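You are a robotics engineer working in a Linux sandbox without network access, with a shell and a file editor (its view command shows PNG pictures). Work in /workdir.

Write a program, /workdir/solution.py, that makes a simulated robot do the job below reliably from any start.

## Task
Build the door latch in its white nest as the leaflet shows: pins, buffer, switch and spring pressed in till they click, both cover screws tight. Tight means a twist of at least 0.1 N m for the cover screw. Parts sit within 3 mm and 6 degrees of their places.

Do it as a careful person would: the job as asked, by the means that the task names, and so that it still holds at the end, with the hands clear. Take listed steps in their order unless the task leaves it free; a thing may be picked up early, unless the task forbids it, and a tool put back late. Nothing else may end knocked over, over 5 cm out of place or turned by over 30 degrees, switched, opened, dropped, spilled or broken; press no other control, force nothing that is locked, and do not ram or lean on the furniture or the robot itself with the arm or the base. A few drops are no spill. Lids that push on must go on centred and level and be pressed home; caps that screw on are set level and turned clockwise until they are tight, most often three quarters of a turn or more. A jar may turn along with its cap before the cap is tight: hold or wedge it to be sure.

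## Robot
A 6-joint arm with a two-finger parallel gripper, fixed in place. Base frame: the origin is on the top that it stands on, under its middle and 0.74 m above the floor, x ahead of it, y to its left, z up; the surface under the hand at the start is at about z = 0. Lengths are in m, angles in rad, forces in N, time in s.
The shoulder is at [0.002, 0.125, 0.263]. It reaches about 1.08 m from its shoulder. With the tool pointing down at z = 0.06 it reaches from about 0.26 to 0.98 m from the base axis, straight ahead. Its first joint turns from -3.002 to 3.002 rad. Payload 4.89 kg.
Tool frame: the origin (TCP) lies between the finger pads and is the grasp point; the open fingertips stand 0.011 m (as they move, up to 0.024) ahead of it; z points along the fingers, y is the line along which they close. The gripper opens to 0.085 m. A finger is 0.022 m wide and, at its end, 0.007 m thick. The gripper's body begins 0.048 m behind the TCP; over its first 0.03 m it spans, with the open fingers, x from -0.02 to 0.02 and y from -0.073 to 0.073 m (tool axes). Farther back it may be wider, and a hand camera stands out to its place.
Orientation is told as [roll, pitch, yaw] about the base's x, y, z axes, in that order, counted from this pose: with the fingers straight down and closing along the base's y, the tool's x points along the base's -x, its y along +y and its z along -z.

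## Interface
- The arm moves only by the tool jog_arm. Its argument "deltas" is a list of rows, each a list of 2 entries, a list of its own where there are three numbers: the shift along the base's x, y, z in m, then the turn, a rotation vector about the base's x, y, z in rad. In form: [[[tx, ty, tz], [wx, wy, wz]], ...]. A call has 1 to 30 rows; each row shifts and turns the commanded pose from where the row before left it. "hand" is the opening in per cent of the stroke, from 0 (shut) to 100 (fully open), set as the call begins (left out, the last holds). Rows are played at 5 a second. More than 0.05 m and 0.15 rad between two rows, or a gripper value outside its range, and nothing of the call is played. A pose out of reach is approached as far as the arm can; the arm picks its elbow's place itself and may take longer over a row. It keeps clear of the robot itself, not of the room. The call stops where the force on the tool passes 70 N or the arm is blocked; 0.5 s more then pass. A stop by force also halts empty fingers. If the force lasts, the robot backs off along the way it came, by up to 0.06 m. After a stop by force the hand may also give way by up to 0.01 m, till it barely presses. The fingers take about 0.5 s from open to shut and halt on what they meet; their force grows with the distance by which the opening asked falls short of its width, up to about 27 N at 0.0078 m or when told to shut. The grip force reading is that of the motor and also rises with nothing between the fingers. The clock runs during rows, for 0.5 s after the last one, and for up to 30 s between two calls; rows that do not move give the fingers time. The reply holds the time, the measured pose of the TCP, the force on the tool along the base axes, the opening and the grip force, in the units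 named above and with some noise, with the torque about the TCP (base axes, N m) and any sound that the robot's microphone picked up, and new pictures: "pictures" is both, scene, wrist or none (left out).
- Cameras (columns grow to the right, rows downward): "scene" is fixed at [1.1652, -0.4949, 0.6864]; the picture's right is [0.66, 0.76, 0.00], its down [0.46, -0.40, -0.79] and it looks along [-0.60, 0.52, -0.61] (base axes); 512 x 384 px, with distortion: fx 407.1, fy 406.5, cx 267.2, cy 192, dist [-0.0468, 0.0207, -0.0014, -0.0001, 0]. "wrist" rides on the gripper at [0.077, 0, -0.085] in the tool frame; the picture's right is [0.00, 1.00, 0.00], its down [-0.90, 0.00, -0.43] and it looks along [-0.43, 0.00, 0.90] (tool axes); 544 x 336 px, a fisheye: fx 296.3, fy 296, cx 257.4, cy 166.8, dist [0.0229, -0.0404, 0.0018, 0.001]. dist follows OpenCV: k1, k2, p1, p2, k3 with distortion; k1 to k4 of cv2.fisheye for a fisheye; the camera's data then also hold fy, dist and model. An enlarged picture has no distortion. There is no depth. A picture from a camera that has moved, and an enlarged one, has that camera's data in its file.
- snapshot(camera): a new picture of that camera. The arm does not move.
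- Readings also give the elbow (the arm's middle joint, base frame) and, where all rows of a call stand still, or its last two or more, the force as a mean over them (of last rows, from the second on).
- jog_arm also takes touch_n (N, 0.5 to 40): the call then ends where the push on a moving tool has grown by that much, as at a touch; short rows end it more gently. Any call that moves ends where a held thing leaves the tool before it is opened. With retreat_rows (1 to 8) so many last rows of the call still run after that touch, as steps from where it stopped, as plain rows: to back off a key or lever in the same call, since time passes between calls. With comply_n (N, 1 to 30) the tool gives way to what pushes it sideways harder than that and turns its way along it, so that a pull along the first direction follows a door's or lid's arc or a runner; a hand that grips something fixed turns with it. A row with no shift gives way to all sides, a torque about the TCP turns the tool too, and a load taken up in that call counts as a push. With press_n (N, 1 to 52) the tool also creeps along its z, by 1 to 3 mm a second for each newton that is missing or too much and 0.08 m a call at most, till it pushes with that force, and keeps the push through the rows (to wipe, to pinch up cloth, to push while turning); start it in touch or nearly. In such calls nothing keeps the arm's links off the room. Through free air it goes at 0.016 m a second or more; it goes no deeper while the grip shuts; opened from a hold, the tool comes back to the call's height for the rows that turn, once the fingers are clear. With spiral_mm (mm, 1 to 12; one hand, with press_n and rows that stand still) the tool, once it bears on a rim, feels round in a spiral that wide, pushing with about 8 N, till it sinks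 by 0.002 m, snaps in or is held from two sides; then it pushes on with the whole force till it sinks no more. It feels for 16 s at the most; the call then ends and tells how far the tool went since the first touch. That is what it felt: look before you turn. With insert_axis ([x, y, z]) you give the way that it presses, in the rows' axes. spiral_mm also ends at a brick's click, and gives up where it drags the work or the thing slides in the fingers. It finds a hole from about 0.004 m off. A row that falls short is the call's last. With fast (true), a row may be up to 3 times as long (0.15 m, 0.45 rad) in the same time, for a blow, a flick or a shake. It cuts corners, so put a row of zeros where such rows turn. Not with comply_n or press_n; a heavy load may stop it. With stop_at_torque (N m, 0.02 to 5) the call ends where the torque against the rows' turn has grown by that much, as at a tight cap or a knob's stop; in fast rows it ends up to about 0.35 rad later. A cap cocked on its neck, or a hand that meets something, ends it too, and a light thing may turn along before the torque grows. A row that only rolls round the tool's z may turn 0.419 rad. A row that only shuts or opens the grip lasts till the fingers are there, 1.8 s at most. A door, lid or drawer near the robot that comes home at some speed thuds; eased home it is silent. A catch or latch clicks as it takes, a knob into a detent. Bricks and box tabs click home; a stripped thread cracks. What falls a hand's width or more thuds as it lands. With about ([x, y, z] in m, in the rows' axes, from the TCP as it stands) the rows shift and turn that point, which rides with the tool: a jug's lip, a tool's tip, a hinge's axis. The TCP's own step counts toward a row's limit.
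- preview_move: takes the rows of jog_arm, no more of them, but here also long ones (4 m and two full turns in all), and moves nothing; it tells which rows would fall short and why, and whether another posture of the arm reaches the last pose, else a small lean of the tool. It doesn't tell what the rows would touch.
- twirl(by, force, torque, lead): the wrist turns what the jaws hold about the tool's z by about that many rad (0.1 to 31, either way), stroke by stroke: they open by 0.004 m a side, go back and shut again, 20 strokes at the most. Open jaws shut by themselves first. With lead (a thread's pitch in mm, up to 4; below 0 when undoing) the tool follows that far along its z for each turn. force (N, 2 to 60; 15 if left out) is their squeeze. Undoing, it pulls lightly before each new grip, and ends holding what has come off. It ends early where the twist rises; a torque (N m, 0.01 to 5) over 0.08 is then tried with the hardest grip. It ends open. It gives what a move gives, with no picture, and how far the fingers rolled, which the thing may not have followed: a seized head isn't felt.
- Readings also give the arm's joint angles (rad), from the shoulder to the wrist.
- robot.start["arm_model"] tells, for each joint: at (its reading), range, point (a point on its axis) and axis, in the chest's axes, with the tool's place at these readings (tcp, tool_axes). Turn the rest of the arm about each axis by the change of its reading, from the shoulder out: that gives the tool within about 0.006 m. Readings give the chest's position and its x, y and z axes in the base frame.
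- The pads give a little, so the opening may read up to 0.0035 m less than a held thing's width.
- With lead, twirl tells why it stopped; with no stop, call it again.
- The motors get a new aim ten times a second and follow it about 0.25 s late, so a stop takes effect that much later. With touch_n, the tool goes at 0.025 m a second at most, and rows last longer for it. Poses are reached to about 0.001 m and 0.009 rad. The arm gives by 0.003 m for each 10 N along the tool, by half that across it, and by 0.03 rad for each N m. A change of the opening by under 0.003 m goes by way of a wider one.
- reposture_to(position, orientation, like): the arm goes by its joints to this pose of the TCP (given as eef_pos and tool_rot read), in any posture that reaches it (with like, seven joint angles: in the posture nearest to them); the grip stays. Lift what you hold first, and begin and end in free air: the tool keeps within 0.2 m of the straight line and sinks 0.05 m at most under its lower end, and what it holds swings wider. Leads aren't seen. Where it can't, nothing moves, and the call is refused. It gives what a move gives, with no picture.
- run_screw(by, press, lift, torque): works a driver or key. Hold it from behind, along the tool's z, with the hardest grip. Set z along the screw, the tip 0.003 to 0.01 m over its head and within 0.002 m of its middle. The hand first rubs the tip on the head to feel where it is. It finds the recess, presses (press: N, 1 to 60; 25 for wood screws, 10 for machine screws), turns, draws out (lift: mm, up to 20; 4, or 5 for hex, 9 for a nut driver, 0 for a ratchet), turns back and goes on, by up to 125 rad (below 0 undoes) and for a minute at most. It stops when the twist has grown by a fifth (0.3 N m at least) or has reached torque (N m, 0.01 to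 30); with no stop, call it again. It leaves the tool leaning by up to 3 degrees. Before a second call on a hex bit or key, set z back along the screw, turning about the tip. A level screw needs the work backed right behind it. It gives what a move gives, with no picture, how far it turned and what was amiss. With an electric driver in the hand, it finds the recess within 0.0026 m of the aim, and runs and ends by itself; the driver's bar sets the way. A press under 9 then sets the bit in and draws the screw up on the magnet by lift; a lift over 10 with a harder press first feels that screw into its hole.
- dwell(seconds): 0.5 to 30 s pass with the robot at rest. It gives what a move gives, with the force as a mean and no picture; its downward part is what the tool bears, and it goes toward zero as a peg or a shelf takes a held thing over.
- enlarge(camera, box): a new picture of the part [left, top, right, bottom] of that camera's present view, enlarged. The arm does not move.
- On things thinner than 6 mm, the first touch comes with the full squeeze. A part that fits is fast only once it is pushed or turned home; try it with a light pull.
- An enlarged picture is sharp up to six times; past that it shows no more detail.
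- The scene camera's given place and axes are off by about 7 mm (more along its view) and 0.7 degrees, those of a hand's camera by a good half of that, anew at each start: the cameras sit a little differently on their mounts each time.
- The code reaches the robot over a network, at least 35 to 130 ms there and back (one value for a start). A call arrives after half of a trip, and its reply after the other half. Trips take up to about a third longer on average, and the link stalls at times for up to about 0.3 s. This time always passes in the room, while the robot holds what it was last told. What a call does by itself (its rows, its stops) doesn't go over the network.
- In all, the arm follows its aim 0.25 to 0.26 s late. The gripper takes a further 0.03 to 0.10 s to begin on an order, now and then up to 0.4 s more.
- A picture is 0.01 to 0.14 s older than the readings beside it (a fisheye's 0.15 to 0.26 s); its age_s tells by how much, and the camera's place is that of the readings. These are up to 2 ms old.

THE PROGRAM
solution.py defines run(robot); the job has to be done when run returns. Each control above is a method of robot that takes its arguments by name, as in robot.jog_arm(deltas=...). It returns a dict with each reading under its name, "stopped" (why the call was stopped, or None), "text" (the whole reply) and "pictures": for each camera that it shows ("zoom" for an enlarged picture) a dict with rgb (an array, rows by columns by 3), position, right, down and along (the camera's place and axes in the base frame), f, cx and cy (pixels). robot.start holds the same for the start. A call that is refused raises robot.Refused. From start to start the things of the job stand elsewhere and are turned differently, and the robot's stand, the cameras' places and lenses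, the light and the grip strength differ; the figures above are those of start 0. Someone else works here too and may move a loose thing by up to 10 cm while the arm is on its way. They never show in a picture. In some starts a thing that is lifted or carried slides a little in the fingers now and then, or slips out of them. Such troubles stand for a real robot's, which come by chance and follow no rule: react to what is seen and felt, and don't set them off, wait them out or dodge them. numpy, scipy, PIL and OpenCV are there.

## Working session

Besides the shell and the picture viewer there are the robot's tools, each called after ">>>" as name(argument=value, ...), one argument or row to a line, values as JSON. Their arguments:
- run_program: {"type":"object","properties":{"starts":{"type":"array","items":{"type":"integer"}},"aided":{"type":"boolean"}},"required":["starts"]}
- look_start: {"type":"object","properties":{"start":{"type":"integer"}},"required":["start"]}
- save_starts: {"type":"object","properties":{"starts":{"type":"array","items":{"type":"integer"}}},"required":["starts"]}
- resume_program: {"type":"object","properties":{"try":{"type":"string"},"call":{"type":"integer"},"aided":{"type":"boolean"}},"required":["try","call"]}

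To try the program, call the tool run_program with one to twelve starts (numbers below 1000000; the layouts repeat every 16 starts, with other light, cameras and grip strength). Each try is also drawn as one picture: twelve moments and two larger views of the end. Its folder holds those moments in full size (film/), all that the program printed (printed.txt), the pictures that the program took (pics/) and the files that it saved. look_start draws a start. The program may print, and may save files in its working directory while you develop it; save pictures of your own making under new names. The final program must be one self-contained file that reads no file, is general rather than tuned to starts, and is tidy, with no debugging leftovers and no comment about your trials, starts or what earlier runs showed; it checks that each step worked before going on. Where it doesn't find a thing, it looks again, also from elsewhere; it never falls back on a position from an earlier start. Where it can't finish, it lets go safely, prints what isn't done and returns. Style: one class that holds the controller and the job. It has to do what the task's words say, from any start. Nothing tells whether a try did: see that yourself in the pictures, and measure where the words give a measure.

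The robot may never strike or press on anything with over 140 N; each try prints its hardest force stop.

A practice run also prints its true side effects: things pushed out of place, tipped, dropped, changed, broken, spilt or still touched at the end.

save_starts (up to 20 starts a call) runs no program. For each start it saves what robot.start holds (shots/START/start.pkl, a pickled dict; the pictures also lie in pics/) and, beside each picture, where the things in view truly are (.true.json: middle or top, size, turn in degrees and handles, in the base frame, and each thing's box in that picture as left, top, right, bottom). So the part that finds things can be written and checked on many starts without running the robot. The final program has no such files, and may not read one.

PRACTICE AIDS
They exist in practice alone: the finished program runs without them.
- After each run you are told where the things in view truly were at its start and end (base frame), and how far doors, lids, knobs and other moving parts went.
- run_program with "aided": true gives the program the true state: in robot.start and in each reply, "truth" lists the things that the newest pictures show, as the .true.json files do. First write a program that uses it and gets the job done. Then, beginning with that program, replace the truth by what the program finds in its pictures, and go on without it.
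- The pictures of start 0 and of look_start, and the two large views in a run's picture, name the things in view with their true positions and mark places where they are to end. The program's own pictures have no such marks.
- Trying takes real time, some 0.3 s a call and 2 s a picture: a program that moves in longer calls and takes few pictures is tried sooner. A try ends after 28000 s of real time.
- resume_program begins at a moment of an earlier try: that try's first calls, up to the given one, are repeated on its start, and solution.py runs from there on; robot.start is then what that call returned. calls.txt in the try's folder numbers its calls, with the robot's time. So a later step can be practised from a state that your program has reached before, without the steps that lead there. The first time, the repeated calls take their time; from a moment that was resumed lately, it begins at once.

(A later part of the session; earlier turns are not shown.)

>>> run_program(
  starts=[0,1,2,3,4,5,6,8,9,10,13,14],
  aided=true,
)

```text
start 0: the program ran to its end; ended at 54 s after 29 calls; force stops 0; side effects: none; picture: runs/008_start0/film.png
truly, at the start (base frame, m): latch frame middle [0.476, -0.043, 0.012], turned -146.0 degrees; latch claw middle [0.374, 0.119, 0.008], turned -114.0 degrees; latch pawl middle [0.218, 0.142, 0.008], turned -61.0 degrees; release lever middle [0.397, 0.245, 0.01], turned -101.0 degrees; latch cover middle [0.527, 0.253, 0.009], turned 18.0 degrees; pivot pin middle [0.934, 0.172, 0.015], turned 6.0 degrees; pivot pin middle [0.642, 0.023, 0.015], turned -117.0 degrees; rubber buffer middle [0.77, 0.246, 0.009], turned 79.0 degrees; micro switch middle [0.629, -0.04, 0.008], turned -151.0 degrees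; pawl spring middle [0.958, -0.068, 0.007], turned -164.0 degrees; cover screw middle [0.918, 0.016, 0.008], turned 108.0 degrees; leaflet middle [0.64, 0.445, 0.133], turned -5.0 degrees
truly, at the end (base frame, m): latch frame middle [0.476, -0.043, 0.012], turned -146.0 degrees; latch claw middle [0.374, 0.119, 0.008], turned -114.0 degrees; latch pawl middle [0.218, 0.142, 0.008], turned -61.0 degrees; release lever middle [0.397, 0.245, 0.01], turned -101.0 degrees; latch cover middle [0.527, 0.253, 0.009], turned 18.0 degrees; pivot pin middle [0.934, 0.172, 0.015], turned 6.0 degrees; pivot pin middle [0.642, 0.023, 0.015], turned -117.0 degrees; rubber buffer middle [0.77, 0.246, 0.009], turned 79.0 degrees; micro switch middle [0.629, -0.04, 0.008], turned -151.0 degrees; pawl spring middle [0.958, -0.068, 0.007], turned -164.0 degrees; cover screw middle [0.918, 0.016, 0.008], turned 108.0 degrees; electric cross screwdriver middle [0.924, 0.267, 0.159], turned -16.0 degrees; way bar (green end pushed in: it drives in; red: o middle [0.923, 0.263, 0.108], slid to 0.005 (shut -0.005, open 0.005); leaflet middle [0.64, 0.445, 0.133], turned -5.0 degrees; electric cross screwdriver shaft middle [0.924, 0.268, 0.055], turned to -0.0 degrees (shut 0.0, open 360.0); tool block middle [0.924, 0.268, 0.035], turned -16.0 degrees
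truly, parts that move: way bar (green end pushed in: it drives in; red: o slides from -5 (shut) to 5 (open) mm: 5 at the start, 5 to 5 on the way, 5 at the end; electric cross screwdriver shaft turns from 0 (shut) to 360 (open) degrees: -0 at the start, -0 to -0 on the way, -0 at the end
namespace(foot=array([ 6.020e+01, -1.000e-01,  2.629e+02]), offset=np.float64(134.00893999999997), upper=np.float64(425.0683842163629), fore=np.float64(392.04863915106364), wrist=np.float64(99.98454), hand=np.float64(242.09818), sides=array([138.02812,   7.03174,   6.96436]))
[(array([602.3, 119.4,  -0. ]), 0.46), (array([602.4, 119.4,  -0. ]), 0.4)]
time 73.17149901390076

start 1: the program ran to its end; ended at 61 s after 29 calls; force stops 0; side effects: none; picture: runs/008_start1/film.png
truly, at the start (base frame, m): latch frame middle [0.36, 0.002, 0.012], turned -87.0 degrees; latch claw middle [0.167, 0.227, 0.008], turned 97.0 degrees; latch pawl middle [0.132, 0.3, 0.008], turned 107.0 degrees; release lever middle [0.414, 0.336, 0.01], turned 126.0 degrees; latch cover middle [0.535, 0.314, 0.009], turned -57.0 degrees; pivot pin middle [0.62, 0.232, 0.015], turned 63.0 degrees; pivot pin middle [0.345, 0.318, 0.015], turned -47.0 degrees; rubber buffer middle [0.745, 0.2, 0.009], turned -63.0 degrees; micro switch middle [0.484, 0.041, 0.008], turned -45.0 degrees; pawl spring middle [0.576, 0.077, 0.007], turned -116.0 degrees; cover screw middle [0.587, 0.164, 0.008], turned 34.0 degrees; cover screw middle [0.641, 0.288, 0.008], turned 151.0 degrees
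truly, at the end (base frame, m): latch frame middle [0.36, 0.002, 0.012], turned -87.0 degrees; latch claw middle [0.167, 0.227, 0.008], turned 97.0 degrees; latch pawl middle [0.132, 0.3, 0.008], turned 107.0 degrees; release lever middle [0.414, 0.336, 0.01], turned 126.0 degrees; latch cover middle [0.535, 0.314, 0.009], turned -57.0 degrees; pivot pin middle [0.62, 0.232, 0.015], turned 63.0 degrees; pivot pin middle [0.345, 0.318, 0.015], turned -47.0 degrees; rubber buffer middle [0.745, 0.2, 0.009], turned -63.0 degrees; micro switch middle [0.484, 0.041, 0.008], turned -45.0 degrees; pawl spring middle [0.576, 0.077, 0.007], turned -116.0 degrees; cover screw middle [0.587, 0.164, 0.008], turned 34.0 degrees; cover screw middle [0.641, 0.288, 0.008], turned 151.0 degrees; electric cross screwdriver middle [0.762, 0.291, 0.159], turned 22.0 degrees; way bar (green end pushed in: it drives in; red: o middle [0.764, 0.286, 0.108], slid to 0.005 (shut -0.005, open 0.005); electric cross screwdriver shaft middle [0.762, 0.291, 0.055], turned to -0.0 degrees (shut 0.0, open 360.0); leaflet middle [0.499, 0.501, 0.133], turned 0.0 degrees
truly, parts that move: way bar (green end pushed in: it drives in; red: o slides from -5 (shut) to 5 (open) mm: 5 at the start, 5 to 5 on the way, 5 at the end; electric cross screwdriver shaft turns from 0 (shut) to 360 (open) degrees: -0 at the start, -0 to -0 on the way, -0 at the end
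namespace(foot=array([5.99e+01, 1.00e-01, 2.63e+02]), offset=np.float64(133.96317000000002), upper=np.float64(425.01195342376303), fore=np.float64(392.0042219153033), wrist=np.float64(99.97416000000001), hand=np.float64(241.9999999999999), sides=array([138.01017,   6.98529,   6.98605]))
[(array([453.6, 166.3,  -0. ]), 0.95), (array([453.6, 166.3,  -0. ]), 0.87)]
short [175.75645757 331.48438096 355.89402293] ["out of reach, approached as far as the arm can: row 24 (row 24: the arm would meet the robot's body; short by 0.011 m and 0.105 rad)", "joints allow a turn about the tool's z of: [5.934, -0.175]"]
short [407.32348687  -4.35963263 355.89402258] ['out of reach, approached as far as the arm can: row 19 (row 19: joint 6 at its end (1 is at the shoulder); short by 0.004 m and 0.052 rad)', "joints allow a turn about the tool's z of: [6.109, 0.0]"]
time 90.9060230255127

start 2: the program ran to its end; ended at 54 s after 28 calls; force stops 0; side effects: none; picture: runs/008_start2/film.png
truly, at the start (base frame, m): latch frame middle [0.465, 0.028, 0.012], turned 175.0 degrees; latch claw middle [0.338, 0.333, 0.008], turned -121.0 degrees; latch pawl middle [0.178, 0.164, 0.008], turned -22.0 degrees; release lever middle [0.256, 0.217, 0.01], turned -46.0 degrees; latch cover middle [0.48, 0.347, 0.009], turned 147.0 degrees; pivot pin middle [0.486, 0.121, 0.015], turned 18.0 degrees; pivot pin middle [0.619, 0.148, 0.015], turned -127.0 degrees; rubber buffer middle [0.7, 0.068, 0.009], turned -134.0 degrees; micro switch middle [0.898, 0.14, 0.008], turned -162.0 degrees; pawl spring middle [0.535, 0.115, 0.007], turned -13.0 degrees; cover screw middle [0.593, 0.065, 0.008], turned 103.0 degrees; cover screw middle [0.663, 0.335, 0.008], turned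 106.0 degrees; electric cross screwdriver middle [0.813, 0.316, 0.159], turned -32.0 degrees; leaflet middle [0.466, 0.529, 0.133], turned 0.0 degrees; way bar (green end pushed in: it drives in; red: o middle [0.811, 0.312, 0.108], slid to 0.005 (shut -0.005, open 0.005); electric cross screwdriver shaft middle [0.814, 0.316, 0.055], turned to -0.0 degrees (shut 0.0, open 360.0)
truly, at the end (base frame, m): latch frame middle [0.465, 0.028, 0.012], turned 175.0 degrees; latch claw middle [0.338, 0.333, 0.008], turned -121.0 degrees; latch pawl middle [0.178, 0.164, 0.008], turned -22.0 degrees; release lever middle [0.256, 0.217, 0.01], turned -46.0 degrees; latch cover middle [0.48, 0.347, 0.009], turned 147.0 degrees; pivot pin middle [0.486, 0.121, 0.015], turned 18.0 degrees; pivot pin middle [0.619, 0.148, 0.015], turned -127.0 degrees; rubber buffer middle [0.7, 0.068, 0.009], turned -134.0 degrees; micro switch middle [0.898, 0.14, 0.008], turned -162.0 degrees; pawl spring middle [0.535, 0.115, 0.007], turned -13.0 degrees; cover screw middle [0.593, 0.065, 0.008], turned 103.0 degrees; electric cross screwdriver middle [0.813, 0.316, 0.159], turned -32.0 degrees; way bar (green end pushed in: it drives in; red: o middle [0.811, 0.312, 0.108], slid to 0.005 (shut -0.005, open 0.005); leaflet middle [0.466, 0.529, 0.133], turned 0.0 degrees; electric cross screwdriver shaft middle [0.814, 0.316, 0.055], turned to -0.0 degrees (shut 0.0, open 360.0); tool block middle [0.814, 0.317, 0.035], turned -32.0 degrees
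truly, parts that move: way bar (green end pushed in: it drives in; red: o slides from -5 (shut) to 5 (open) mm: 5 at the start, 5 to 5 on the way, 5 at the end; electric cross screwdriver shaft turns from 0 (shut) to 360 (open) degrees: -0 at the start, -0 to -0 on the way, -0 at the end
namespace(foot=array([ 5.99e+01, -1.00e-01,  2.63e+02]), offset=np.float64(133.94356999999997), upper=np.float64(425.01009855014274), fore=np.float64(391.90771862438936), wrist=np.float64(100.07231999999995), hand=np.float64(242.0224), sides=array([138.03793,   7.02919,   7.0201 ]))
[(array([495.7, 224.5,   0. ]), 0.76), (array([495.6, 224.5,   0. ]), 0.7)]
time 77.10633873939514

start 3: the program ran to its end; ended at 52 s after 28 calls; force stops 0; side effects: none; picture: runs/008_start3/film.png
truly, at the start (base frame, m): latch frame middle [0.364, 0.047, 0.012], turned -175.0 degrees; latch claw middle [0.413, 0.166, 0.008], turned -23.0 degrees; latch pawl middle [0.15, 0.338, 0.008], turned -10.0 degrees; release lever middle [0.238, 0.303, 0.01], turned 52.0 degrees; latch cover middle [0.359, 0.342, 0.009], turned 27.0 degrees; pivot pin middle [0.552, 0.155, 0.015], turned 24.0 degrees; pivot pin middle [0.486, 0.451, 0.015], turned 134.0 degrees; rubber buffer middle [0.583, 0.399, 0.009], turned 121.0 degrees; micro switch middle [0.515, 0.376, 0.008], turned -60.0 degrees; pawl spring middle [0.741, 0.145, 0.007], turned -165.0 degrees; cover screw middle [0.788, 0.121, 0.008], turned 6.0 degrees; leaflet middle [0.56, 0.601, 0.133], turned 0.0 degrees
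truly, at the end (base frame, m): latch frame middle [0.364, 0.047, 0.012], turned -175.0 degrees; latch claw middle [0.413, 0.166, 0.008], turned -23.0 degrees; latch pawl middle [0.15, 0.338, 0.008], turned -10.0 degrees; release lever middle [0.238, 0.303, 0.01], turned 52.0 degrees; latch cover middle [0.359, 0.342, 0.009], turned 27.0 degrees; pivot pin middle [0.552, 0.155, 0.015], turned 24.0 degrees; pivot pin middle [0.486, 0.451, 0.015], turned 134.0 degrees; rubber buffer middle [0.583, 0.399, 0.009], turned 121.0 degrees; micro switch middle [0.515, 0.376, 0.008], turned -60.0 degrees; pawl spring middle [0.741, 0.145, 0.007], turned -165.0 degrees; cover screw middle [0.788, 0.121, 0.008], turned 6.0 degrees; cover screw middle [0.581, 0.354, 0.008], turned -15.0 degrees; electric cross screwdriver middle [0.722, 0.412, 0.159], turned -18.0 degrees; way bar (green end pushed in: it drives in; red: o middle [0.72, 0.408, 0.108], slid to 0.005 (shut -0.005, open 0.005); tool block middle [0.722, 0.413, 0.035], turned -18.0 degrees; leaflet middle [0.56, 0.601, 0.133], turned 0.0 degrees
truly, parts that move: way bar (green end pushed in: it drives in; red: o slides from -5 (shut) to 5 (open) mm: 5 at the start, 5 to 5 on the way, 5 at the end; electric cross screwdriver shaft turns from 0 (shut) to 360 (open) degrees: -0 at the start, -0 to -0 on the way, -0 at the end
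namespace(foot=array([ 60.1,   0. , 263.3]), offset=np.float64(133.96839), upper=np.float64(425.0492688809991), fore=np.float64(392.0085962010521), wrist=np.float64(100.06178000000006), hand=np.float64(242.07534999999996), sides=array([138.01924,   7.03501,   7.01255]))
[(array([502.2, 261.1,  -0. ]), 0.77), (array([502.2, 261. ,  -0. ]), 0.7)]
time 86.87665319442749

start 4: the program ran to its end; ended at 60 s after 29 calls; force stops 0; side effects: none; picture: runs/008_start4/film.png
truly, at the start (base frame, m): latch frame middle [0.518, -0.095, 0.012], turned -51.0 degrees; latch claw middle [0.242, -0.088, 0.008], turned 0.0 degrees; latch pawl middle [0.453, 0.031, 0.008], turned 77.0 degrees; release lever middle [0.375, 0.151, 0.01], turned 168.0 degrees; latch cover middle [0.331, 0.041, 0.009], turned -77.0 degrees; pivot pin middle [0.616, -0.102, 0.015], turned 8.0 degrees; pivot pin middle [0.865, 0.121, 0.015], turned 40.0 degrees; rubber buffer middle [0.783, 0.094, 0.009], turned 110.0 degrees; micro switch middle [0.627, 0.198, 0.008], turned -44.0 degrees; pawl spring middle [0.721, -0.115, 0.007], turned 102.0 degrees; cover screw middle [0.742, 0.106, 0.008], turned -111.0 degrees; cover screw middle [0.946, 0.055, 0.008], turned 73.0 degrees; leaflet middle [0.673, 0.376, 0.133], turned -14.0 degrees; electric cross screwdriver middle [0.957, 0.144, 0.159], turned 19.0 degrees
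truly, at the end (base frame, m): latch frame middle [0.518, -0.095, 0.012], turned -51.0 degrees; latch claw middle [0.242, -0.088, 0.008], turned 0.0 degrees; latch pawl middle [0.453, 0.031, 0.008], turned 77.0 degrees; release lever middle [0.375, 0.151, 0.01], turned 168.0 degrees; latch cover middle [0.331, 0.041, 0.009], turned -77.0 degrees; pivot pin middle [0.616, -0.102, 0.015], turned 8.0 degrees; pivot pin middle [0.865, 0.121, 0.015], turned 40.0 degrees; rubber buffer middle [0.783, 0.094, 0.009], turned 110.0 degrees; micro switch middle [0.627, 0.198, 0.008], turned -44.0 degrees; pawl spring middle [0.721, -0.115, 0.007], turned 102.0 degrees; cover screw middle [0.742, 0.106, 0.008], turned -111.0 degrees; cover screw middle [0.946, 0.055, 0.008], turned 73.0 degrees; electric cross screwdriver middle [0.957, 0.144, 0.159], turned 19.0 degrees; leaflet middle [0.673, 0.376, 0.133], turned -14.0 degrees; way bar (green end pushed in: it drives in; red: o middle [0.959, 0.14, 0.108], slid to 0.005 (shut -0.005, open 0.005); electric cross screwdriver shaft middle [0.957, 0.145, 0.055], turned to -0.0 degrees (shut 0.0, open 360.0)
truly, parts that move: way bar (green end pushed in: it drives in; red: o slides from -5 (shut) to 5 (open) mm: 5 at the start, 5 to 5 on the way, 5 at the end; electric cross screwdriver shaft turns from 0 (shut) to 360 (open) degrees: -0 at the start, -0 to -0 on the way, -0 at the end
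namespace(foot=array([ 60.,   0., 263.]), offset=np.float64(133.92749999999998), upper=np.float64(425.01942520841203), fore=np.float64(392.0117332072565), wrist=np.float64(99.95123999999988), hand=np.float64(241.94076000000004), sides=array([137.95327,   7.00182,   7.03388]))
[(array([595.7,  67.5,   0. ]), 0.31), (array([595.7,  67.8,   0. ]), 0.24)]
short [336.99722213 189.05012403 356.0526416 ] ['out of reach, approached as far as the arm can: row 23 (row 23: joint 6 at its end (1 is at the shoulder); short by 0.005 m and 0.052 rad)', "joints allow a turn about the tool's z of: [6.109, 0.0]"]
time 94.33517599105835

start 5: the program ran to its end; ended at 53 s after 28 calls; force stops 0; side effects: none; picture: runs/008_start5/film.png
truly, at the start (base frame, m): latch frame middle [0.296, -0.42, 0.012], turned -102.0 degrees; latch claw middle [0.269, -0.28, 0.008], turned -116.0 degrees; latch pawl middle [0.236, -0.084, 0.008], turned -139.0 degrees; release lever middle [0.272, -0.183, 0.01], turned -129.0 degrees; latch cover middle [0.499, -0.168, 0.009], turned 131.0 degrees; pivot pin middle [0.367, -0.292, 0.015], turned -100.0 degrees; pivot pin middle [0.605, -0.351, 0.015], turned -110.0 degrees; rubber buffer middle [0.398, -0.463, 0.009], turned -171.0 degrees; micro switch middle [0.398, -0.602, 0.008], turned -124.0 degrees; pawl spring middle [0.624, -0.293, 0.007], turned 100.0 degrees; cover screw middle [0.61, -0.31, 0.008], turned 165.0 degrees; cover screw middle [0.706, -0.491, 0.008], turned 93.0 degrees; electric cross screwdriver middle [0.772, -0.418, 0.159], turned -18.0 degrees; way bar (green end pushed in: it drives in; red: o middle [0.771, -0.422, 0.108], slid to 0.005 (shut -0.005, open 0.005); leaflet middle [0.636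, 0.011, 0.133], turned -45.0 degrees; electric cross screwdriver shaft middle [0.773, -0.417, 0.055], turned to -0.0 degrees (shut 0.0, open 360.0)
truly, at the end (base frame, m): latch frame middle [0.296, -0.42, 0.012], turned -102.0 degrees; latch claw middle [0.269, -0.28, 0.008], turned -116.0 degrees; latch pawl middle [0.236, -0.084, 0.008], turned -139.0 degrees; release lever middle [0.272, -0.183, 0.01], turned -129.0 degrees; latch cover middle [0.499, -0.168, 0.009], turned 131.0 degrees; pivot pin middle [0.367, -0.292, 0.015], turned -100.0 degrees; pivot pin middle [0.605, -0.351, 0.015], turned -110.0 degrees; rubber buffer middle [0.398, -0.463, 0.009], turned -171.0 degrees; micro switch middle [0.398, -0.602, 0.008], turned -124.0 degrees; pawl spring middle [0.624, -0.293, 0.007], turned 100.0 degrees; cover screw middle [0.61, -0.31, 0.008], turned 165.0 degrees; cover screw middle [0.706, -0.491, 0.008], turned 93.0 degrees; electric cross screwdriver middle [0.772, -0.418, 0.159], turned -18.0 degrees; way bar (green end pushed in: it drives in; red: o middle [0.771, -0.422, 0.108], slid to 0.005 (shut -0.005, open 0.005); leaflet middle [0.636, 0.011, 0.133], turned -45.0 degrees
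truly, parts that move: way bar (green end pushed in: it drives in; red: o slides from -5 (shut) to 5 (open) mm: 5 at the start, 5 to 5 on the way, 5 at the end; electric cross screwdriver shaft turns from 0 (shut) to 360 (open) degrees: -0 at the start, -0 to -0 on the way, -0 at the end
namespace(foot=array([ 6.01e+01, -2.00e-01,  2.63e+02]), offset=np.float64(133.8952799999999), upper=np.float64(425.05971536496565), fore=np.float64(392.06204247739095), wrist=np.float64(100.00422), hand=np.float64(242.01974999999993), sides=array([137.98974,   6.99453,   6.9249 ]))
[(array([ 425.5, -253.7,   -0. ]), 0.41), (array([ 425.3, -253.6,   -0. ]), 0.41)]
short [  59.24513147 -239.45299048  340.91872144] ["out of reach, approached as far as the arm can: row 23 (row 23: the arm would meet the robot's body; short by 0.007 m and 0.14 rad)", "joints allow a turn about the tool's z of: [0.873, -5.236]"]
time 85.76716732978821

start 6: the program ran to its end; ended at 53 s after 28 calls; force stops 0; side effects: none; picture: runs/008_start6/film.png
truly, at the start (base frame, m): latch frame middle [0.34, 0.16, 0.012], turned -4.0 degrees; latch claw middle [0.469, 0.081, 0.008], turned -41.0 degrees; latch pawl middle [0.158, 0.249, 0.008], turned -105.0 degrees; release lever middle [0.392, 0.276, 0.01], turned -109.0 degrees; latch cover middle [0.389, 0.425, 0.009], turned 109.0 degrees; pivot pin middle [0.884, 0.281, 0.015], turned 41.0 degrees; pivot pin middle [0.659, 0.194, 0.015], turned 132.0 degrees; rubber buffer middle [0.678, 0.101, 0.009], turned -107.0 degrees; micro switch middle [0.555, 0.374, 0.008], turned -136.0 degrees; pawl spring middle [0.951, 0.106, 0.007], turned 130.0 degrees; cover screw middle [0.525, 0.09, 0.008], turned 169.0 degrees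; cover screw middle [0.764, 0.062, 0.008], turned -22.0 degrees
truly, at the end (base frame, m): latch frame middle [0.34, 0.16, 0.012], turned -4.0 degrees; latch claw middle [0.469, 0.081, 0.008], turned -41.0 degrees; latch pawl middle [0.158, 0.249, 0.008], turned -105.0 degrees; release lever middle [0.392, 0.276, 0.01], turned -109.0 degrees; latch cover middle [0.389, 0.425, 0.009], turned 109.0 degrees; pivot pin middle [0.884, 0.281, 0.015], turned 41.0 degrees; pivot pin middle [0.659, 0.194, 0.015], turned 132.0 degrees; rubber buffer middle [0.678, 0.101, 0.009], turned -107.0 degrees; micro switch middle [0.555, 0.374, 0.008], turned -136.0 degrees; pawl spring middle [0.951, 0.106, 0.007], turned 130.0 degrees; cover screw middle [0.525, 0.09, 0.008], turned 169.0 degrees; cover screw middle [0.764, 0.062, 0.008], turned -22.0 degrees; electric cross screwdriver middle [0.835, 0.349, 0.159], turned -8.0 degrees; way bar (green end pushed in: it drives in; red: o middle [0.834, 0.344, 0.108], slid to 0.005 (shut -0.005, open 0.005); electric cross screwdriver shaft middle [0.835, 0.349, 0.055], turned to -0.0 degrees (shut 0.0, open 360.0); leaflet middle [0.711, 0.513, 0.133], turned 2.0 degrees
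truly, parts that move: way bar (green end pushed in: it drives in; red: o slides from -5 (shut) to 5 (open) mm: 5 at the start, 5 to 5 on the way, 5 at the end; electric cross screwdriver shaft turns from 0 (shut) to 360 (open) degrees: -0 at the start, -0 to -0 on the way, -0 at the end
namespace(foot=array([ 60.1,   0. , 263. ]), offset=np.float64(133.95359999999997), upper=np.float64(425.07181125792835), fore=np.float64(392.04490596851025), wrist=np.float64(99.97869999999995), hand=np.float64(241.97246), sides=array([137.96464,   7.0348 ,   6.99352]))
[(array([546.6, 221.7,   0. ]), 0.96), (array([546.6, 221.7,   0. ]), 0.9)]
time 74.40047430992126

start 8: the program ran to its end; ended at 46 s after 28 calls; force stops 0; side effects: none; picture: runs/008_start8/film.png
truly, at the start (base frame, m): latch frame middle [0.348, -0.62, 0.012], turned 105.0 degrees; latch claw middle [0.161, -0.954, 0.008], turned 105.0 degrees; latch pawl middle [0.213, -0.801, 0.008], turned 175.0 degrees; release lever middle [0.311, -0.835, 0.01], turned 11.0 degrees; latch cover middle [0.136, -0.496, 0.009], turned 42.0 degrees; pivot pin middle [0.412, -0.465, 0.015], turned 10.0 degrees; pivot pin middle [0.366, -0.389, 0.015], turned -6.0 degrees; rubber buffer middle [0.186, -0.357, 0.009], turned -160.0 degrees; micro switch middle [0.454, -0.525, 0.008], turned -12.0 degrees; pawl spring middle [0.344, -0.495, 0.007], turned -155.0 degrees; cover screw middle [0.297, -0.229, 0.008], turned -15.0 degrees; cover screw middle [0.382, -0.499, 0.008], turned -35.0 degrees; electric cross screwdriver middle [0.08, -0.318, 0.159], turned 68.0 degrees; way bar (green end pushed in: it drives in; red: o middle [0.084, -0.32, 0.109], slid to 0.005 (shut -0.005, open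 0.005); electric cross screwdriver shaft middle [0.079, -0.318, 0.055], turned to -0.0 degrees (shut 0.0, open 360.0)
truly, at the end (base frame, m): latch frame middle [0.348, -0.62, 0.012], turned 105.0 degrees; latch claw middle [0.161, -0.954, 0.008], turned 105.0 degrees; latch pawl middle [0.213, -0.801, 0.008], turned 175.0 degrees; release lever middle [0.311, -0.835, 0.01], turned 11.0 degrees; latch cover middle [0.136, -0.496, 0.009], turned 42.0 degrees; pivot pin middle [0.412, -0.465, 0.015], turned 10.0 degrees; pivot pin middle [0.366, -0.389, 0.015], turned -6.0 degrees; rubber buffer middle [0.186, -0.357, 0.009], turned -160.0 degrees; micro switch middle [0.454, -0.525, 0.008], turned -12.0 degrees; pawl spring middle [0.344, -0.495, 0.007], turned -155.0 degrees; cover screw middle [0.297, -0.229, 0.008], turned -15.0 degrees; cover screw middle [0.382, -0.499, 0.008], turned -35.0 degrees; electric cross screwdriver middle [0.08, -0.318, 0.159], turned 68.0 degrees; way bar (green end pushed in: it drives in; red: o middle [0.084, -0.32, 0.109], slid to 0.005 (shut -0.005, open 0.005)
truly, parts that move: way bar (green end pushed in: it drives in; red: o slides from -5 (shut) to 5 (open) mm: 5 at the start, 5 to 5 on the way, 5 at the end; electric cross screwdriver shaft turns from 0 (shut) to 360 (open) degrees: -0 at the start, -0 to -0 on the way, -0 at the end
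namespace(foot=array([ 5.890e+01, -1.000e-01,  2.629e+02]), offset=np.float64(134.02018999999999), upper=np.float64(425.0106511014188), fore=np.float64(391.9784432615743), wrist=np.float64(100.04095), hand=np.float64(242.09999999999997), sides=array([137.9977 ,   7.01575,   7.02002]))
[(array([ 232.5, -601.8,   -0. ]), 0.56), (array([ 232.4, -601.8,   -0. ]), 0.54)]
short [ 100.6598935  -341.56152587  357.03018515] ['out of reach, approached as far as the arm can: row 19 (row 19: joint 6 at its end (1 is at the shoulder); short by 0.003 m and 0.035 rad)', "joints allow a turn about the tool's z of: [6.109, 0.0]"]
time 83.79297232627869

start 9: the program ran to its end; ended at 51 s after 28 calls; force stops 0; side effects: none; picture: runs/008_start9/film.png
truly, at the start (base frame, m): latch frame middle [0.487, 0.103, 0.012], turned -91.0 degrees; latch claw middle [0.146, 0.217, 0.008], turned -167.0 degrees; latch pawl middle [0.367, 0.187, 0.008], turned 71.0 degrees; release lever middle [0.439, 0.42, 0.01], turned -88.0 degrees; latch cover middle [0.371, 0.3, 0.009], turned -88.0 degrees; pivot pin middle [0.571, 0.179, 0.015], turned -85.0 degrees; pivot pin middle [0.692, 0.042, 0.015], turned 165.0 degrees; rubber buffer middle [0.604, 0.216, 0.009], turned 76.0 degrees; micro switch middle [0.524, 0.396, 0.008], turned 56.0 degrees; pawl spring middle [0.617, 0.271, 0.006], turned -180.0 degrees; cover screw middle [0.659, 0.369, 0.008], turned 110.0 degrees; cover screw middle [0.758, 0.145, 0.008], turned -119.0 degrees; electric cross screwdriver middle [0.74, 0.388, 0.159], turned -8.0 degrees; way bar (green end pushed in: it drives in; red: o middle [0.74, 0.383, 0.108], slid to 0.005 (shut -0.005, open 0.005); electric cross screwdriver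 shaft middle [0.74, 0.389, 0.055], turned to -0.0 degrees (shut 0.0, open 360.0); tool block middle [0.741, 0.389, 0.035], turned -8.0 degrees
truly, at the end (base frame, m): latch frame middle [0.487, 0.103, 0.012], turned -91.0 degrees; latch claw middle [0.146, 0.217, 0.008], turned -167.0 degrees; latch pawl middle [0.367, 0.187, 0.008], turned 71.0 degrees; release lever middle [0.439, 0.42, 0.01], turned -88.0 degrees; latch cover middle [0.371, 0.3, 0.009], turned -88.0 degrees; pivot pin middle [0.571, 0.179, 0.015], turned -85.0 degrees; pivot pin middle [0.692, 0.042, 0.015], turned 165.0 degrees; rubber buffer middle [0.604, 0.216, 0.009], turned 76.0 degrees; micro switch middle [0.524, 0.396, 0.008], turned 56.0 degrees; pawl spring middle [0.617, 0.271, 0.006], turned -180.0 degrees; cover screw middle [0.659, 0.369, 0.008], turned 110.0 degrees; cover screw middle [0.758, 0.145, 0.008], turned -119.0 degrees; electric cross screwdriver middle [0.74, 0.388, 0.159], turned -8.0 degrees; way bar (green end pushed in: it drives in; red: o middle [0.74, 0.383, 0.108], slid to 0.005 (shut -0.005, open 0.005); electric cross screwdriver shaft middle [0.74, 0.389, 0.055], turned to -0.0 degrees (shut 0.0, open 360.0); tool block middle [0.741, 0.389, 0.035], turned -8.0 degrees
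truly, parts that move: way bar (green end pushed in: it drives in; red: o slides from -5 (shut) to 5 (open) mm: 5 at the start, 5 to 5 on the way, 5 at the end; electric cross screwdriver shaft turns from 0 (shut) to 360 (open) degrees: -0 at the start, -0 to -0 on the way, -0 at the end
namespace(foot=array([ 60. ,   0. , 263.1]), offset=np.float64(133.8954), upper=np.float64(425.0641557189965), fore=np.float64(391.9804288968684), wrist=np.float64(99.95958999999989), hand=np.float64(241.8970500000001), sides=array([137.97706,   6.96254,   7.02052]))
[(array([498.1, 268.5,   0. ]), 0.95), (array([498. , 277.2,   0. ]), 0.48)]
time 72.43004584312439

start 10: the program ran to its end; ended at 52 s after 28 calls; force stops 0; side effects: none; picture: runs/008_start10/film.png
truly, at the start (base frame, m): latch frame middle [0.11, 0.399, 0.012], turned -57.0 degrees; latch claw middle [-0.093, 0.48, 0.008], turned -25.0 degrees; latch pawl middle [0.029, 0.549, 0.008], turned 165.0 degrees; release lever middle [0.208, 0.246, 0.01], turned 94.0 degrees; latch cover middle [0.124, 0.709, 0.009], turned 17.0 degrees; pivot pin middle [0.259, 0.704, 0.015], turned -33.0 degrees; pivot pin middle [0.062, 0.635, 0.015], turned 82.0 degrees; rubber buffer middle [0.437, 0.809, 0.008], turned 141.0 degrees; micro switch middle [0.3, 0.538, 0.008], turned 14.0 degrees; pawl spring middle [0.273, 0.475, 0.007], turned 118.0 degrees; cover screw middle [0.441, 0.619, 0.008], turned 42.0 degrees; cover screw middle [0.368, 0.713, 0.01], turned 65.0 degrees; leaflet middle [-0.029, 0.825, 0.133], turned 41.0 degrees
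truly, at the end (base frame, m): latch frame middle [0.11, 0.399, 0.012], turned -57.0 degrees; latch claw middle [-0.093, 0.48, 0.008], turned -25.0 degrees; latch pawl middle [0.029, 0.549, 0.008], turned 165.0 degrees; release lever middle [0.208, 0.246, 0.01], turned 94.0 degrees; latch cover middle [0.124, 0.709, 0.009], turned 17.0 degrees; pivot pin middle [0.259, 0.704, 0.015], turned -33.0 degrees; pivot pin middle [0.062, 0.635, 0.015], turned 82.0 degrees; rubber buffer middle [0.437, 0.809, 0.008], turned 141.0 degrees; micro switch middle [0.3, 0.538, 0.008], turned 14.0 degrees; pawl spring middle [0.273, 0.475, 0.007], turned 118.0 degrees; cover screw middle [0.441, 0.619, 0.008], turned 42.0 degrees; cover screw middle [0.368, 0.713, 0.01], turned 65.0 degrees; electric cross screwdriver middle [0.243, 0.844, 0.159], turned 27.0 degrees; way bar (green end pushed in: it drives in; red: o middle [0.246, 0.84, 0.108], slid to 0.005 (shut -0.005, open 0.005); electric cross screwdriver shaft middle [0.243, 0.844, 0.055], turned to -0.0 degrees (shut 0.0, open 360.0); tool block middle [0.243, 0.845, 0.035], turned 27.0 degrees
truly, parts that move: way bar (green end pushed in: it drives in; red: o slides from -5 (shut) to 5 (open) mm: 5 at the start, 5 to 5 on the way, 5 at the end; electric cross screwdriver shaft turns from 0 (shut) to 360 (open) degrees: -0 at the start, -0 to -0 on the way, -0 at the end
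namespace(foot=array([ 60.2,   0. , 263. ]), offset=np.float64(134.06118), upper=np.float64(425.0296088143346), fore=np.float64(391.94618252974476), wrist=np.float64(100.02026000000008), hand=np.float64(242.00421000000006), sides=array([138.01162,   7.0541 ,   7.0535 ]))
[(array([193.9, 576.9,   0. ]), 0.96), (array([193.9, 576.9,   0. ]), 0.88)]
short [127.9275871  350.49303106 340.90287918] ['out of reach, approached as far as the arm can: row 23 (row 23: joint 6 at its end (1 is at the shoulder); short by 0.002 m and 0.052 rad)', "joints allow a turn about the tool's z of: [0.0, -6.109]"]
time 83.52169299125671

start 13: the program ran to its end; ended at 54 s after 28 calls; force stops 0; side effects: none; picture: runs/008_start13/film.png
truly, at the start (base frame, m): latch frame middle [0.594, 0.112, 0.012], turned 18.0 degrees; latch claw middle [0.364, 0.337, 0.008], turned -15.0 degrees; latch pawl middle [0.274, 0.287, 0.008], turned -35.0 degrees; release lever middle [0.257, 0.434, 0.01], turned 68.0 degrees; latch cover middle [0.412, 0.05, 0.009], turned -33.0 degrees; pivot pin middle [0.439, 0.352, 0.015], turned 146.0 degrees; pivot pin middle [0.529, 0.405, 0.015], turned 26.0 degrees; rubber buffer middle [0.518, 0.363, 0.009], turned -15.0 degrees; micro switch middle [0.921, 0.139, 0.008], turned 60.0 degrees; pawl spring middle [0.661, 0.258, 0.006], turned -90.0 degrees; cover screw middle [0.591, 0.436, 0.008], turned 161.0 degrees
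truly, at the end (base frame, m): latch frame middle [0.594, 0.112, 0.012], turned 18.0 degrees; latch claw middle [0.364, 0.337, 0.008], turned -15.0 degrees; latch pawl middle [0.274, 0.287, 0.008], turned -35.0 degrees; release lever middle [0.257, 0.434, 0.01], turned 68.0 degrees; latch cover middle [0.412, 0.05, 0.009], turned -33.0 degrees; pivot pin middle [0.439, 0.352, 0.015], turned 146.0 degrees; pivot pin middle [0.529, 0.405, 0.015], turned 26.0 degrees; rubber buffer middle [0.518, 0.363, 0.009], turned -15.0 degrees; micro switch middle [0.921, 0.139, 0.008], turned 60.0 degrees; pawl spring middle [0.661, 0.258, 0.006], turned -90.0 degrees; cover screw middle [0.823, 0.139, 0.008], turned 178.0 degrees; electric cross screwdriver middle [0.751, 0.333, 0.159], turned -11.0 degrees; way bar (green end pushed in: it drives in; red: o middle [0.75, 0.328, 0.108], slid to 0.005 (shut -0.005, open 0.005); tool block middle [0.751, 0.334, 0.035], turned -11.0 degrees; leaflet middle [0.624, 0.62, 0.133], turned -3.0 degrees
truly, parts that move: way bar (green end pushed in: it drives in; red: o slides from -5 (shut) to 5 (open) mm: 5 at the start, 5 to 5 on the way, 5 at the end; electric cross screwdriver shaft turns from 0 (shut) to 360 (open) degrees: -0 at the start, -0 to -0 on the way, -0 at the end
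namespace(foot=array([ 6.000e+01, -1.000e-01,  2.629e+02]), offset=np.float64(133.97952), upper=np.float64(425.02259942460546), fore=np.float64(391.9658383560991), wrist=np.float64(99.98520000000003), hand=np.float64(241.99246), sides=array([138.01712,   7.00384,   6.96432]))
[(array([550.9, 267.4,  -0. ]), 0.95), (array([550.9, 267.4,  -0. ]), 0.87)]
time 84.81987261772156

start 14: the program ran to its end; ended at 55 s after 28 calls; force stops 0; side effects: none; picture: runs/008_start14/film.png
truly, at the start (base frame, m): latch frame middle [0.554, 0.039, 0.012], turned 23.0 degrees; latch claw middle [0.24, 0.251, 0.008], turned 56.0 degrees; latch pawl middle [0.371, 0.451, 0.008], turned -51.0 degrees; release lever middle [0.656, 0.316, 0.01], turned 0.0 degrees; latch cover middle [0.435, 0.3, 0.009], turned 116.0 degrees; pivot pin middle [0.869, 0.118, 0.015], turned -74.0 degrees; pivot pin middle [0.838, 0.328, 0.015], turned -148.0 degrees; rubber buffer middle [0.736, 0.093, 0.009], turned 167.0 degrees; micro switch middle [0.789, 0.292, 0.008], turned 45.0 degrees; pawl spring middle [0.697, 0.104, 0.007], turned -144.0 degrees; cover screw middle [0.732, 0.329, 0.008], turned 33.0 degrees; cover screw middle [0.67, 0.134, 0.008], turned 169.0 degrees
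truly, at the end (base frame, m): latch frame middle [0.554, 0.039, 0.012], turned 23.0 degrees; latch claw middle [0.24, 0.251, 0.008], turned 56.0 degrees; latch pawl middle [0.371, 0.451, 0.008], turned -51.0 degrees; release lever middle [0.656, 0.316, 0.01], turned 0.0 degrees; latch cover middle [0.435, 0.3, 0.009], turned 116.0 degrees; pivot pin middle [0.869, 0.118, 0.015], turned -74.0 degrees; pivot pin middle [0.838, 0.328, 0.015], turned -148.0 degrees; rubber buffer middle [0.736, 0.093, 0.009], turned 167.0 degrees; micro switch middle [0.789, 0.292, 0.008], turned 45.0 degrees; pawl spring middle [0.697, 0.104, 0.007], turned -144.0 degrees; cover screw middle [0.732, 0.329, 0.008], turned 33.0 degrees; cover screw middle [0.67, 0.134, 0.008], turned 169.0 degrees; electric cross screwdriver middle [0.926, 0.325, 0.159], turned 7.0 degrees; leaflet middle [0.656, 0.496, 0.133], turned -3.0 degrees; way bar (green end pushed in: it drives in; red: o middle [0.927, 0.321, 0.108], slid to 0.005 (shut -0.005, open 0.005); electric cross screwdriver shaft middle [0.926, 0.326, 0.055], turned to -0.0 degrees (shut 0.0, open 360.0)
truly, parts that move: way bar (green end pushed in: it drives in; red: o slides from -5 (shut) to 5 (open) mm: 5 at the start, 5 to 5 on the way, 5 at the end; electric cross screwdriver shaft turns from 0 (shut) to 360 (open) degrees: -0 at the start, -0 to -0 on the way, -0 at the end
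namespace(foot=array([ 60. ,   0. , 262.8]), offset=np.float64(133.94562999999997), upper=np.float64(425.0115668038134), fore=np.float64(392.0340418611677), wrist=np.float64(99.98869999999998), hand=np.float64(241.99999999999994), sides=array([138.00171,   6.97487,   6.97018]))
[(array([585.2, 219.1,   0. ]), 0.43), (array([583.7, 219.2,   0. ]), 0.42)]
time 84.07837247848511
```

```bash
cd /workdir && ls && cat build.py && cat src/geom.py
```

```text
build.py
pics
runs
shots
solution.py
src
start0
tmp
import sys,re
out=[]
for f in sys.argv[1:]:
    s=open(f).read()
    s=re.sub(r'^from (geom|vision|parts|ctrl|dev) import \*\n','',s,flags=re.M)
    out.append(s.strip('\n'))
open('solution.py','w').write('\n\n\n'.join(out)+'\n')
from types import SimpleNamespace as Bag

import cv2
import numpy as np
from scipy.spatial import ConvexHull
from scipy.spatial.transform import Rotation

# ---------------------------------------------------------------------------
# Poses.  Lengths are in mm throughout; a pose is a 4 x 4 matrix.
# ---------------------------------------------------------------------------


def pose(shift=(0, 0, 0), turn=(0, 0, 0)):
    """The pose with this shift and this rotation vector."""
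    m = np.eye(4)
    m[:3, :3] = cv2.Rodrigues(np.array(turn, float))[0]
    m[:3, 3] = shift
    return m


def flat(x, y, z=0.0, yaw=0.0):
    return pose((x, y, z), (0, 0, yaw))


def inv(m):
    out = np.eye(4)
    out[:3, :3] = m[:3, :3].T
    out[:3, 3] = -m[:3, :3].T @ m[:3, 3]
    return out


def apply(m, points):
    return np.asarray(points, float) @ m[:3, :3].T + m[:3, 3]


def rotvec(m):
    return Rotation.from_matrix(m[:3, :3]).as_rotvec()


def unit(v):
    v = np.asarray(v, float)
    return v / np.maximum(np.linalg.norm(v, axis=-1, keepdims=True), 1e-9)


def wrap(angle):
    return (angle + np.pi) % (2 * np.pi) - np.pi


def heading(v):
    return np.arctan2(v[1], v[0])


def angle_between(a, b):
    return np.arccos(np.clip(unit(a) @ unit(b), -1, 1))


def shifted(m, shift):
    """The pose m, moved along the base's axes."""
    return pose(shift) @ m


def turned(m, turn, about):
    """The pose m, turned by a rotation vector (base axes) about a point."""
    return pose(about) @ pose(turn=turn) @ pose(-np.asarray(about, float)) @ m


# ---------------------------------------------------------------------------
# Shapes: solids made of prisms and turned pieces, with the edges they show.
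# ---------------------------------------------------------------------------

CELL = 0.25
FACETS = 32


def ring(x, y, radius, first=0.0, last=360.0, count=FACETS):
    angles = np.radians(np.linspace(first, last, count, endpoint=last - first != 360))
    return [(x + radius * np.cos(a), y + radius * np.sin(a)) for a in angles]


def prism(outline, low, high, holes=(), seen=True):
    """An upright prism with round holes (x, y, radius); unseen ones only hide others."""
    points = np.array(outline, float)
    if cv2.contourArea(points.astype(np.float32), True) < 0:
        points = points[::-1]
    return Bag(outline=points, low=low, high=high, holes=holes, profile=None, seen=seen)


def block(x0, x1, y0, y1, low, high, holes=(), seen=True):
    return prism([(x0, y0), (x1, y0), (x1, y1), (x0, y1)], low, high, holes, seen)


def lathe(x, y, profile, bore=0.0):
    """A turned piece; its profile is a list of (radius, z) from the bottom up."""
    profile = np.array(profile, float)
    return Bag(outline=np.array(ring(x, y, profile[:, 0].max())), low=profile[0, 1], high=profile[-1, 1],
               holes=[(x, y, bore)] if bore else [], profile=profile, centre=(x, y), seen=True)


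def piece_edges(piece):
    """The edges of one piece as (from, to, normal of one face, normal of the other)."""
    up = np.array([0.0, 0.0, 1.0])
    edges = []

    def band(lower, upper, below, above):
        """The faces between two loops; below and above are the next faces' normals."""
        sides = unit(np.cross(np.roll(lower, -1, 0) - lower, upper - lower))
        for i, side in enumerate(sides):
            j = (i + 1) % len(lower)
            edges.append((lower[i], upper[i], sides[i - 1], side))
            edges.append((lower[i], lower[j], np.broadcast_to(below, sides.shape)[i], side))
            if above is not None:
                edges.append((upper[i], upper[j], above, side))
        return sides

    def loop(outline, z):
        return np.column_stack([outline, np.full(len(outline), z)])

    if piece.profile is None:
        band(loop(piece.outline, piece.low), loop(piece.outline, piece.high), -up, up)
    else:
        loops = [loop(ring(*piece.centre, radius), z) for radius, z in piece.profile]
        below = -up
        for k in range(len(loops) - 1):
            below = band(loops[k], loops[k + 1], below, up if k == len(loops) - 2 else None)
    for x, y, radius in piece.holes:
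        outline = ring(x, y, radius)[::-1]
        band(loop(outline, piece.low), loop(outline, piece.high), -up, up)
    return edges


def height_maps(pieces):
    """The lowest and highest z of the solid over each cell of a grid."""
    corners = np.vstack([p.outline for p in pieces])
    origin = corners.min(0) - 2
    nx, ny = np.ceil((corners.max(0) + 2 - origin) / CELL).astype(int)
    xs, ys = np.meshgrid(origin[0] + CELL * np.arange(nx), origin[1] + CELL * np.arange(ny))
    low, high = np.full((ny, nx), 1e3, np.float32), np.full((ny, nx), -1e3, np.float32)
    for piece in pieces:
        layers = []
        if piece.profile is None:
            mask = np.zeros((ny, nx), np.uint8)
            cv2.fillPoly(mask, [np.round((piece.outline - origin) / CELL * 16).astype(np.int32)], 1, shift=4)
            layers.append((cv2.erode(mask, np.ones((3, 3), np.uint8)) > 0, piece.low, piece.high))
        else:
            radii = np.hypot(xs - piece.centre[0], ys - piece.centre[1])
            for a, b in zip(piece.profile, piece.profile[1:]):
                layers += [(radii < r - CELL, z, z) for r, z in np.linspace(a, b, 6)]
        for mask, bottom, top in layers:
            for x, y, radius in piece.holes:
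                mask = mask & (np.hypot(xs - x, ys - y) > radius + CELL)
            low[mask] = np.minimum(low[mask], bottom)
            high[mask] = np.maximum(high[mask], top)
    return origin, low, high


def solid(*pieces, spacing=1.0):
    """Joins pieces and samples their edges about every `spacing` mm."""
    origin, low, high = height_maps(pieces)
    shape = Bag(origin=origin, low=low, high=high, pieces=pieces)
    rows, corners = [], []
    for piece in pieces:
        owed = 0.5
        for a, b, n1, n2 in piece_edges(piece):
            corners.append(a)
            share = np.linalg.norm(b - a) / spacing
            count = int(owed + share)
            owed += share - count
            if piece.seen:
                rows += [np.r_[a + (b - a) * (k + 0.5) / count, unit(b - a), n1, n2] for k in range(count)]
    rows = np.array(rows)
    shape.points, shape.tangents, shape.n1, shape.n2 = (rows[:, k:k + 3] for k in (0, 3, 6, 9))
    shape.sharp = np.sum(shape.n1 * shape.n2, 1) < 0.85
    corners = np.array(corners)
    shape.hull = corners[ConvexHull(corners).vertices]
    shape.middle = (corners.min(0) + corners.max(0)) / 2
    shape.radius = np.linalg.norm(shape.hull - shape.middle, axis=1).max()
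    return shape


def inside(shape, points):
    cells = np.round((points[..., :2] - shape.origin) / CELL).astype(int)
    ix = np.clip(cells[..., 0], 0, shape.low.shape[1] - 1)
    iy = np.clip(cells[..., 1], 0, shape.low.shape[0] - 1)
    return (points[..., 2] > shape.low[iy, ix] + 0.1) & (points[..., 2] < shape.high[iy, ix] - 0.1)


RAY_STEPS = np.r_[0.4:3:0.4, 3:16:0.8, 16:70:1.5]


def hidden(shape, points, eye):
    """Which points the shape hides from the eye (all in the shape's frame)."""
    rays = unit(eye - points)
    return inside(shape, points[:, None] + rays[:, None] * RAY_STEPS[:, None]).any(1)


def visible_edges(shape, where, eye, others=()):
    """The edge samples that an eye sees of a shape: points, tangents (shape's frame), on the outline."""
    local_eye = apply(inv(where), eye)
    rays = local_eye - shape.points
    front1, front2 = np.sum(shape.n1 * rays, 1) > 0, np.sum(shape.n2 * rays, 1) > 0
    outline = front1 != front2
    chosen = np.flatnonzero(outline | (front1 & front2 & shape.sharp))
    chosen = chosen[~hidden(shape, shape.points[chosen], local_eye)]
    for other, other_where in others:
        back = inv(other_where)
        chosen = chosen[~hidden(other, apply(back @ where, shape.points[chosen]), apply(back, eye))]
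    return shape.points[chosen], shape.tangents[chosen], outline[chosen]
```

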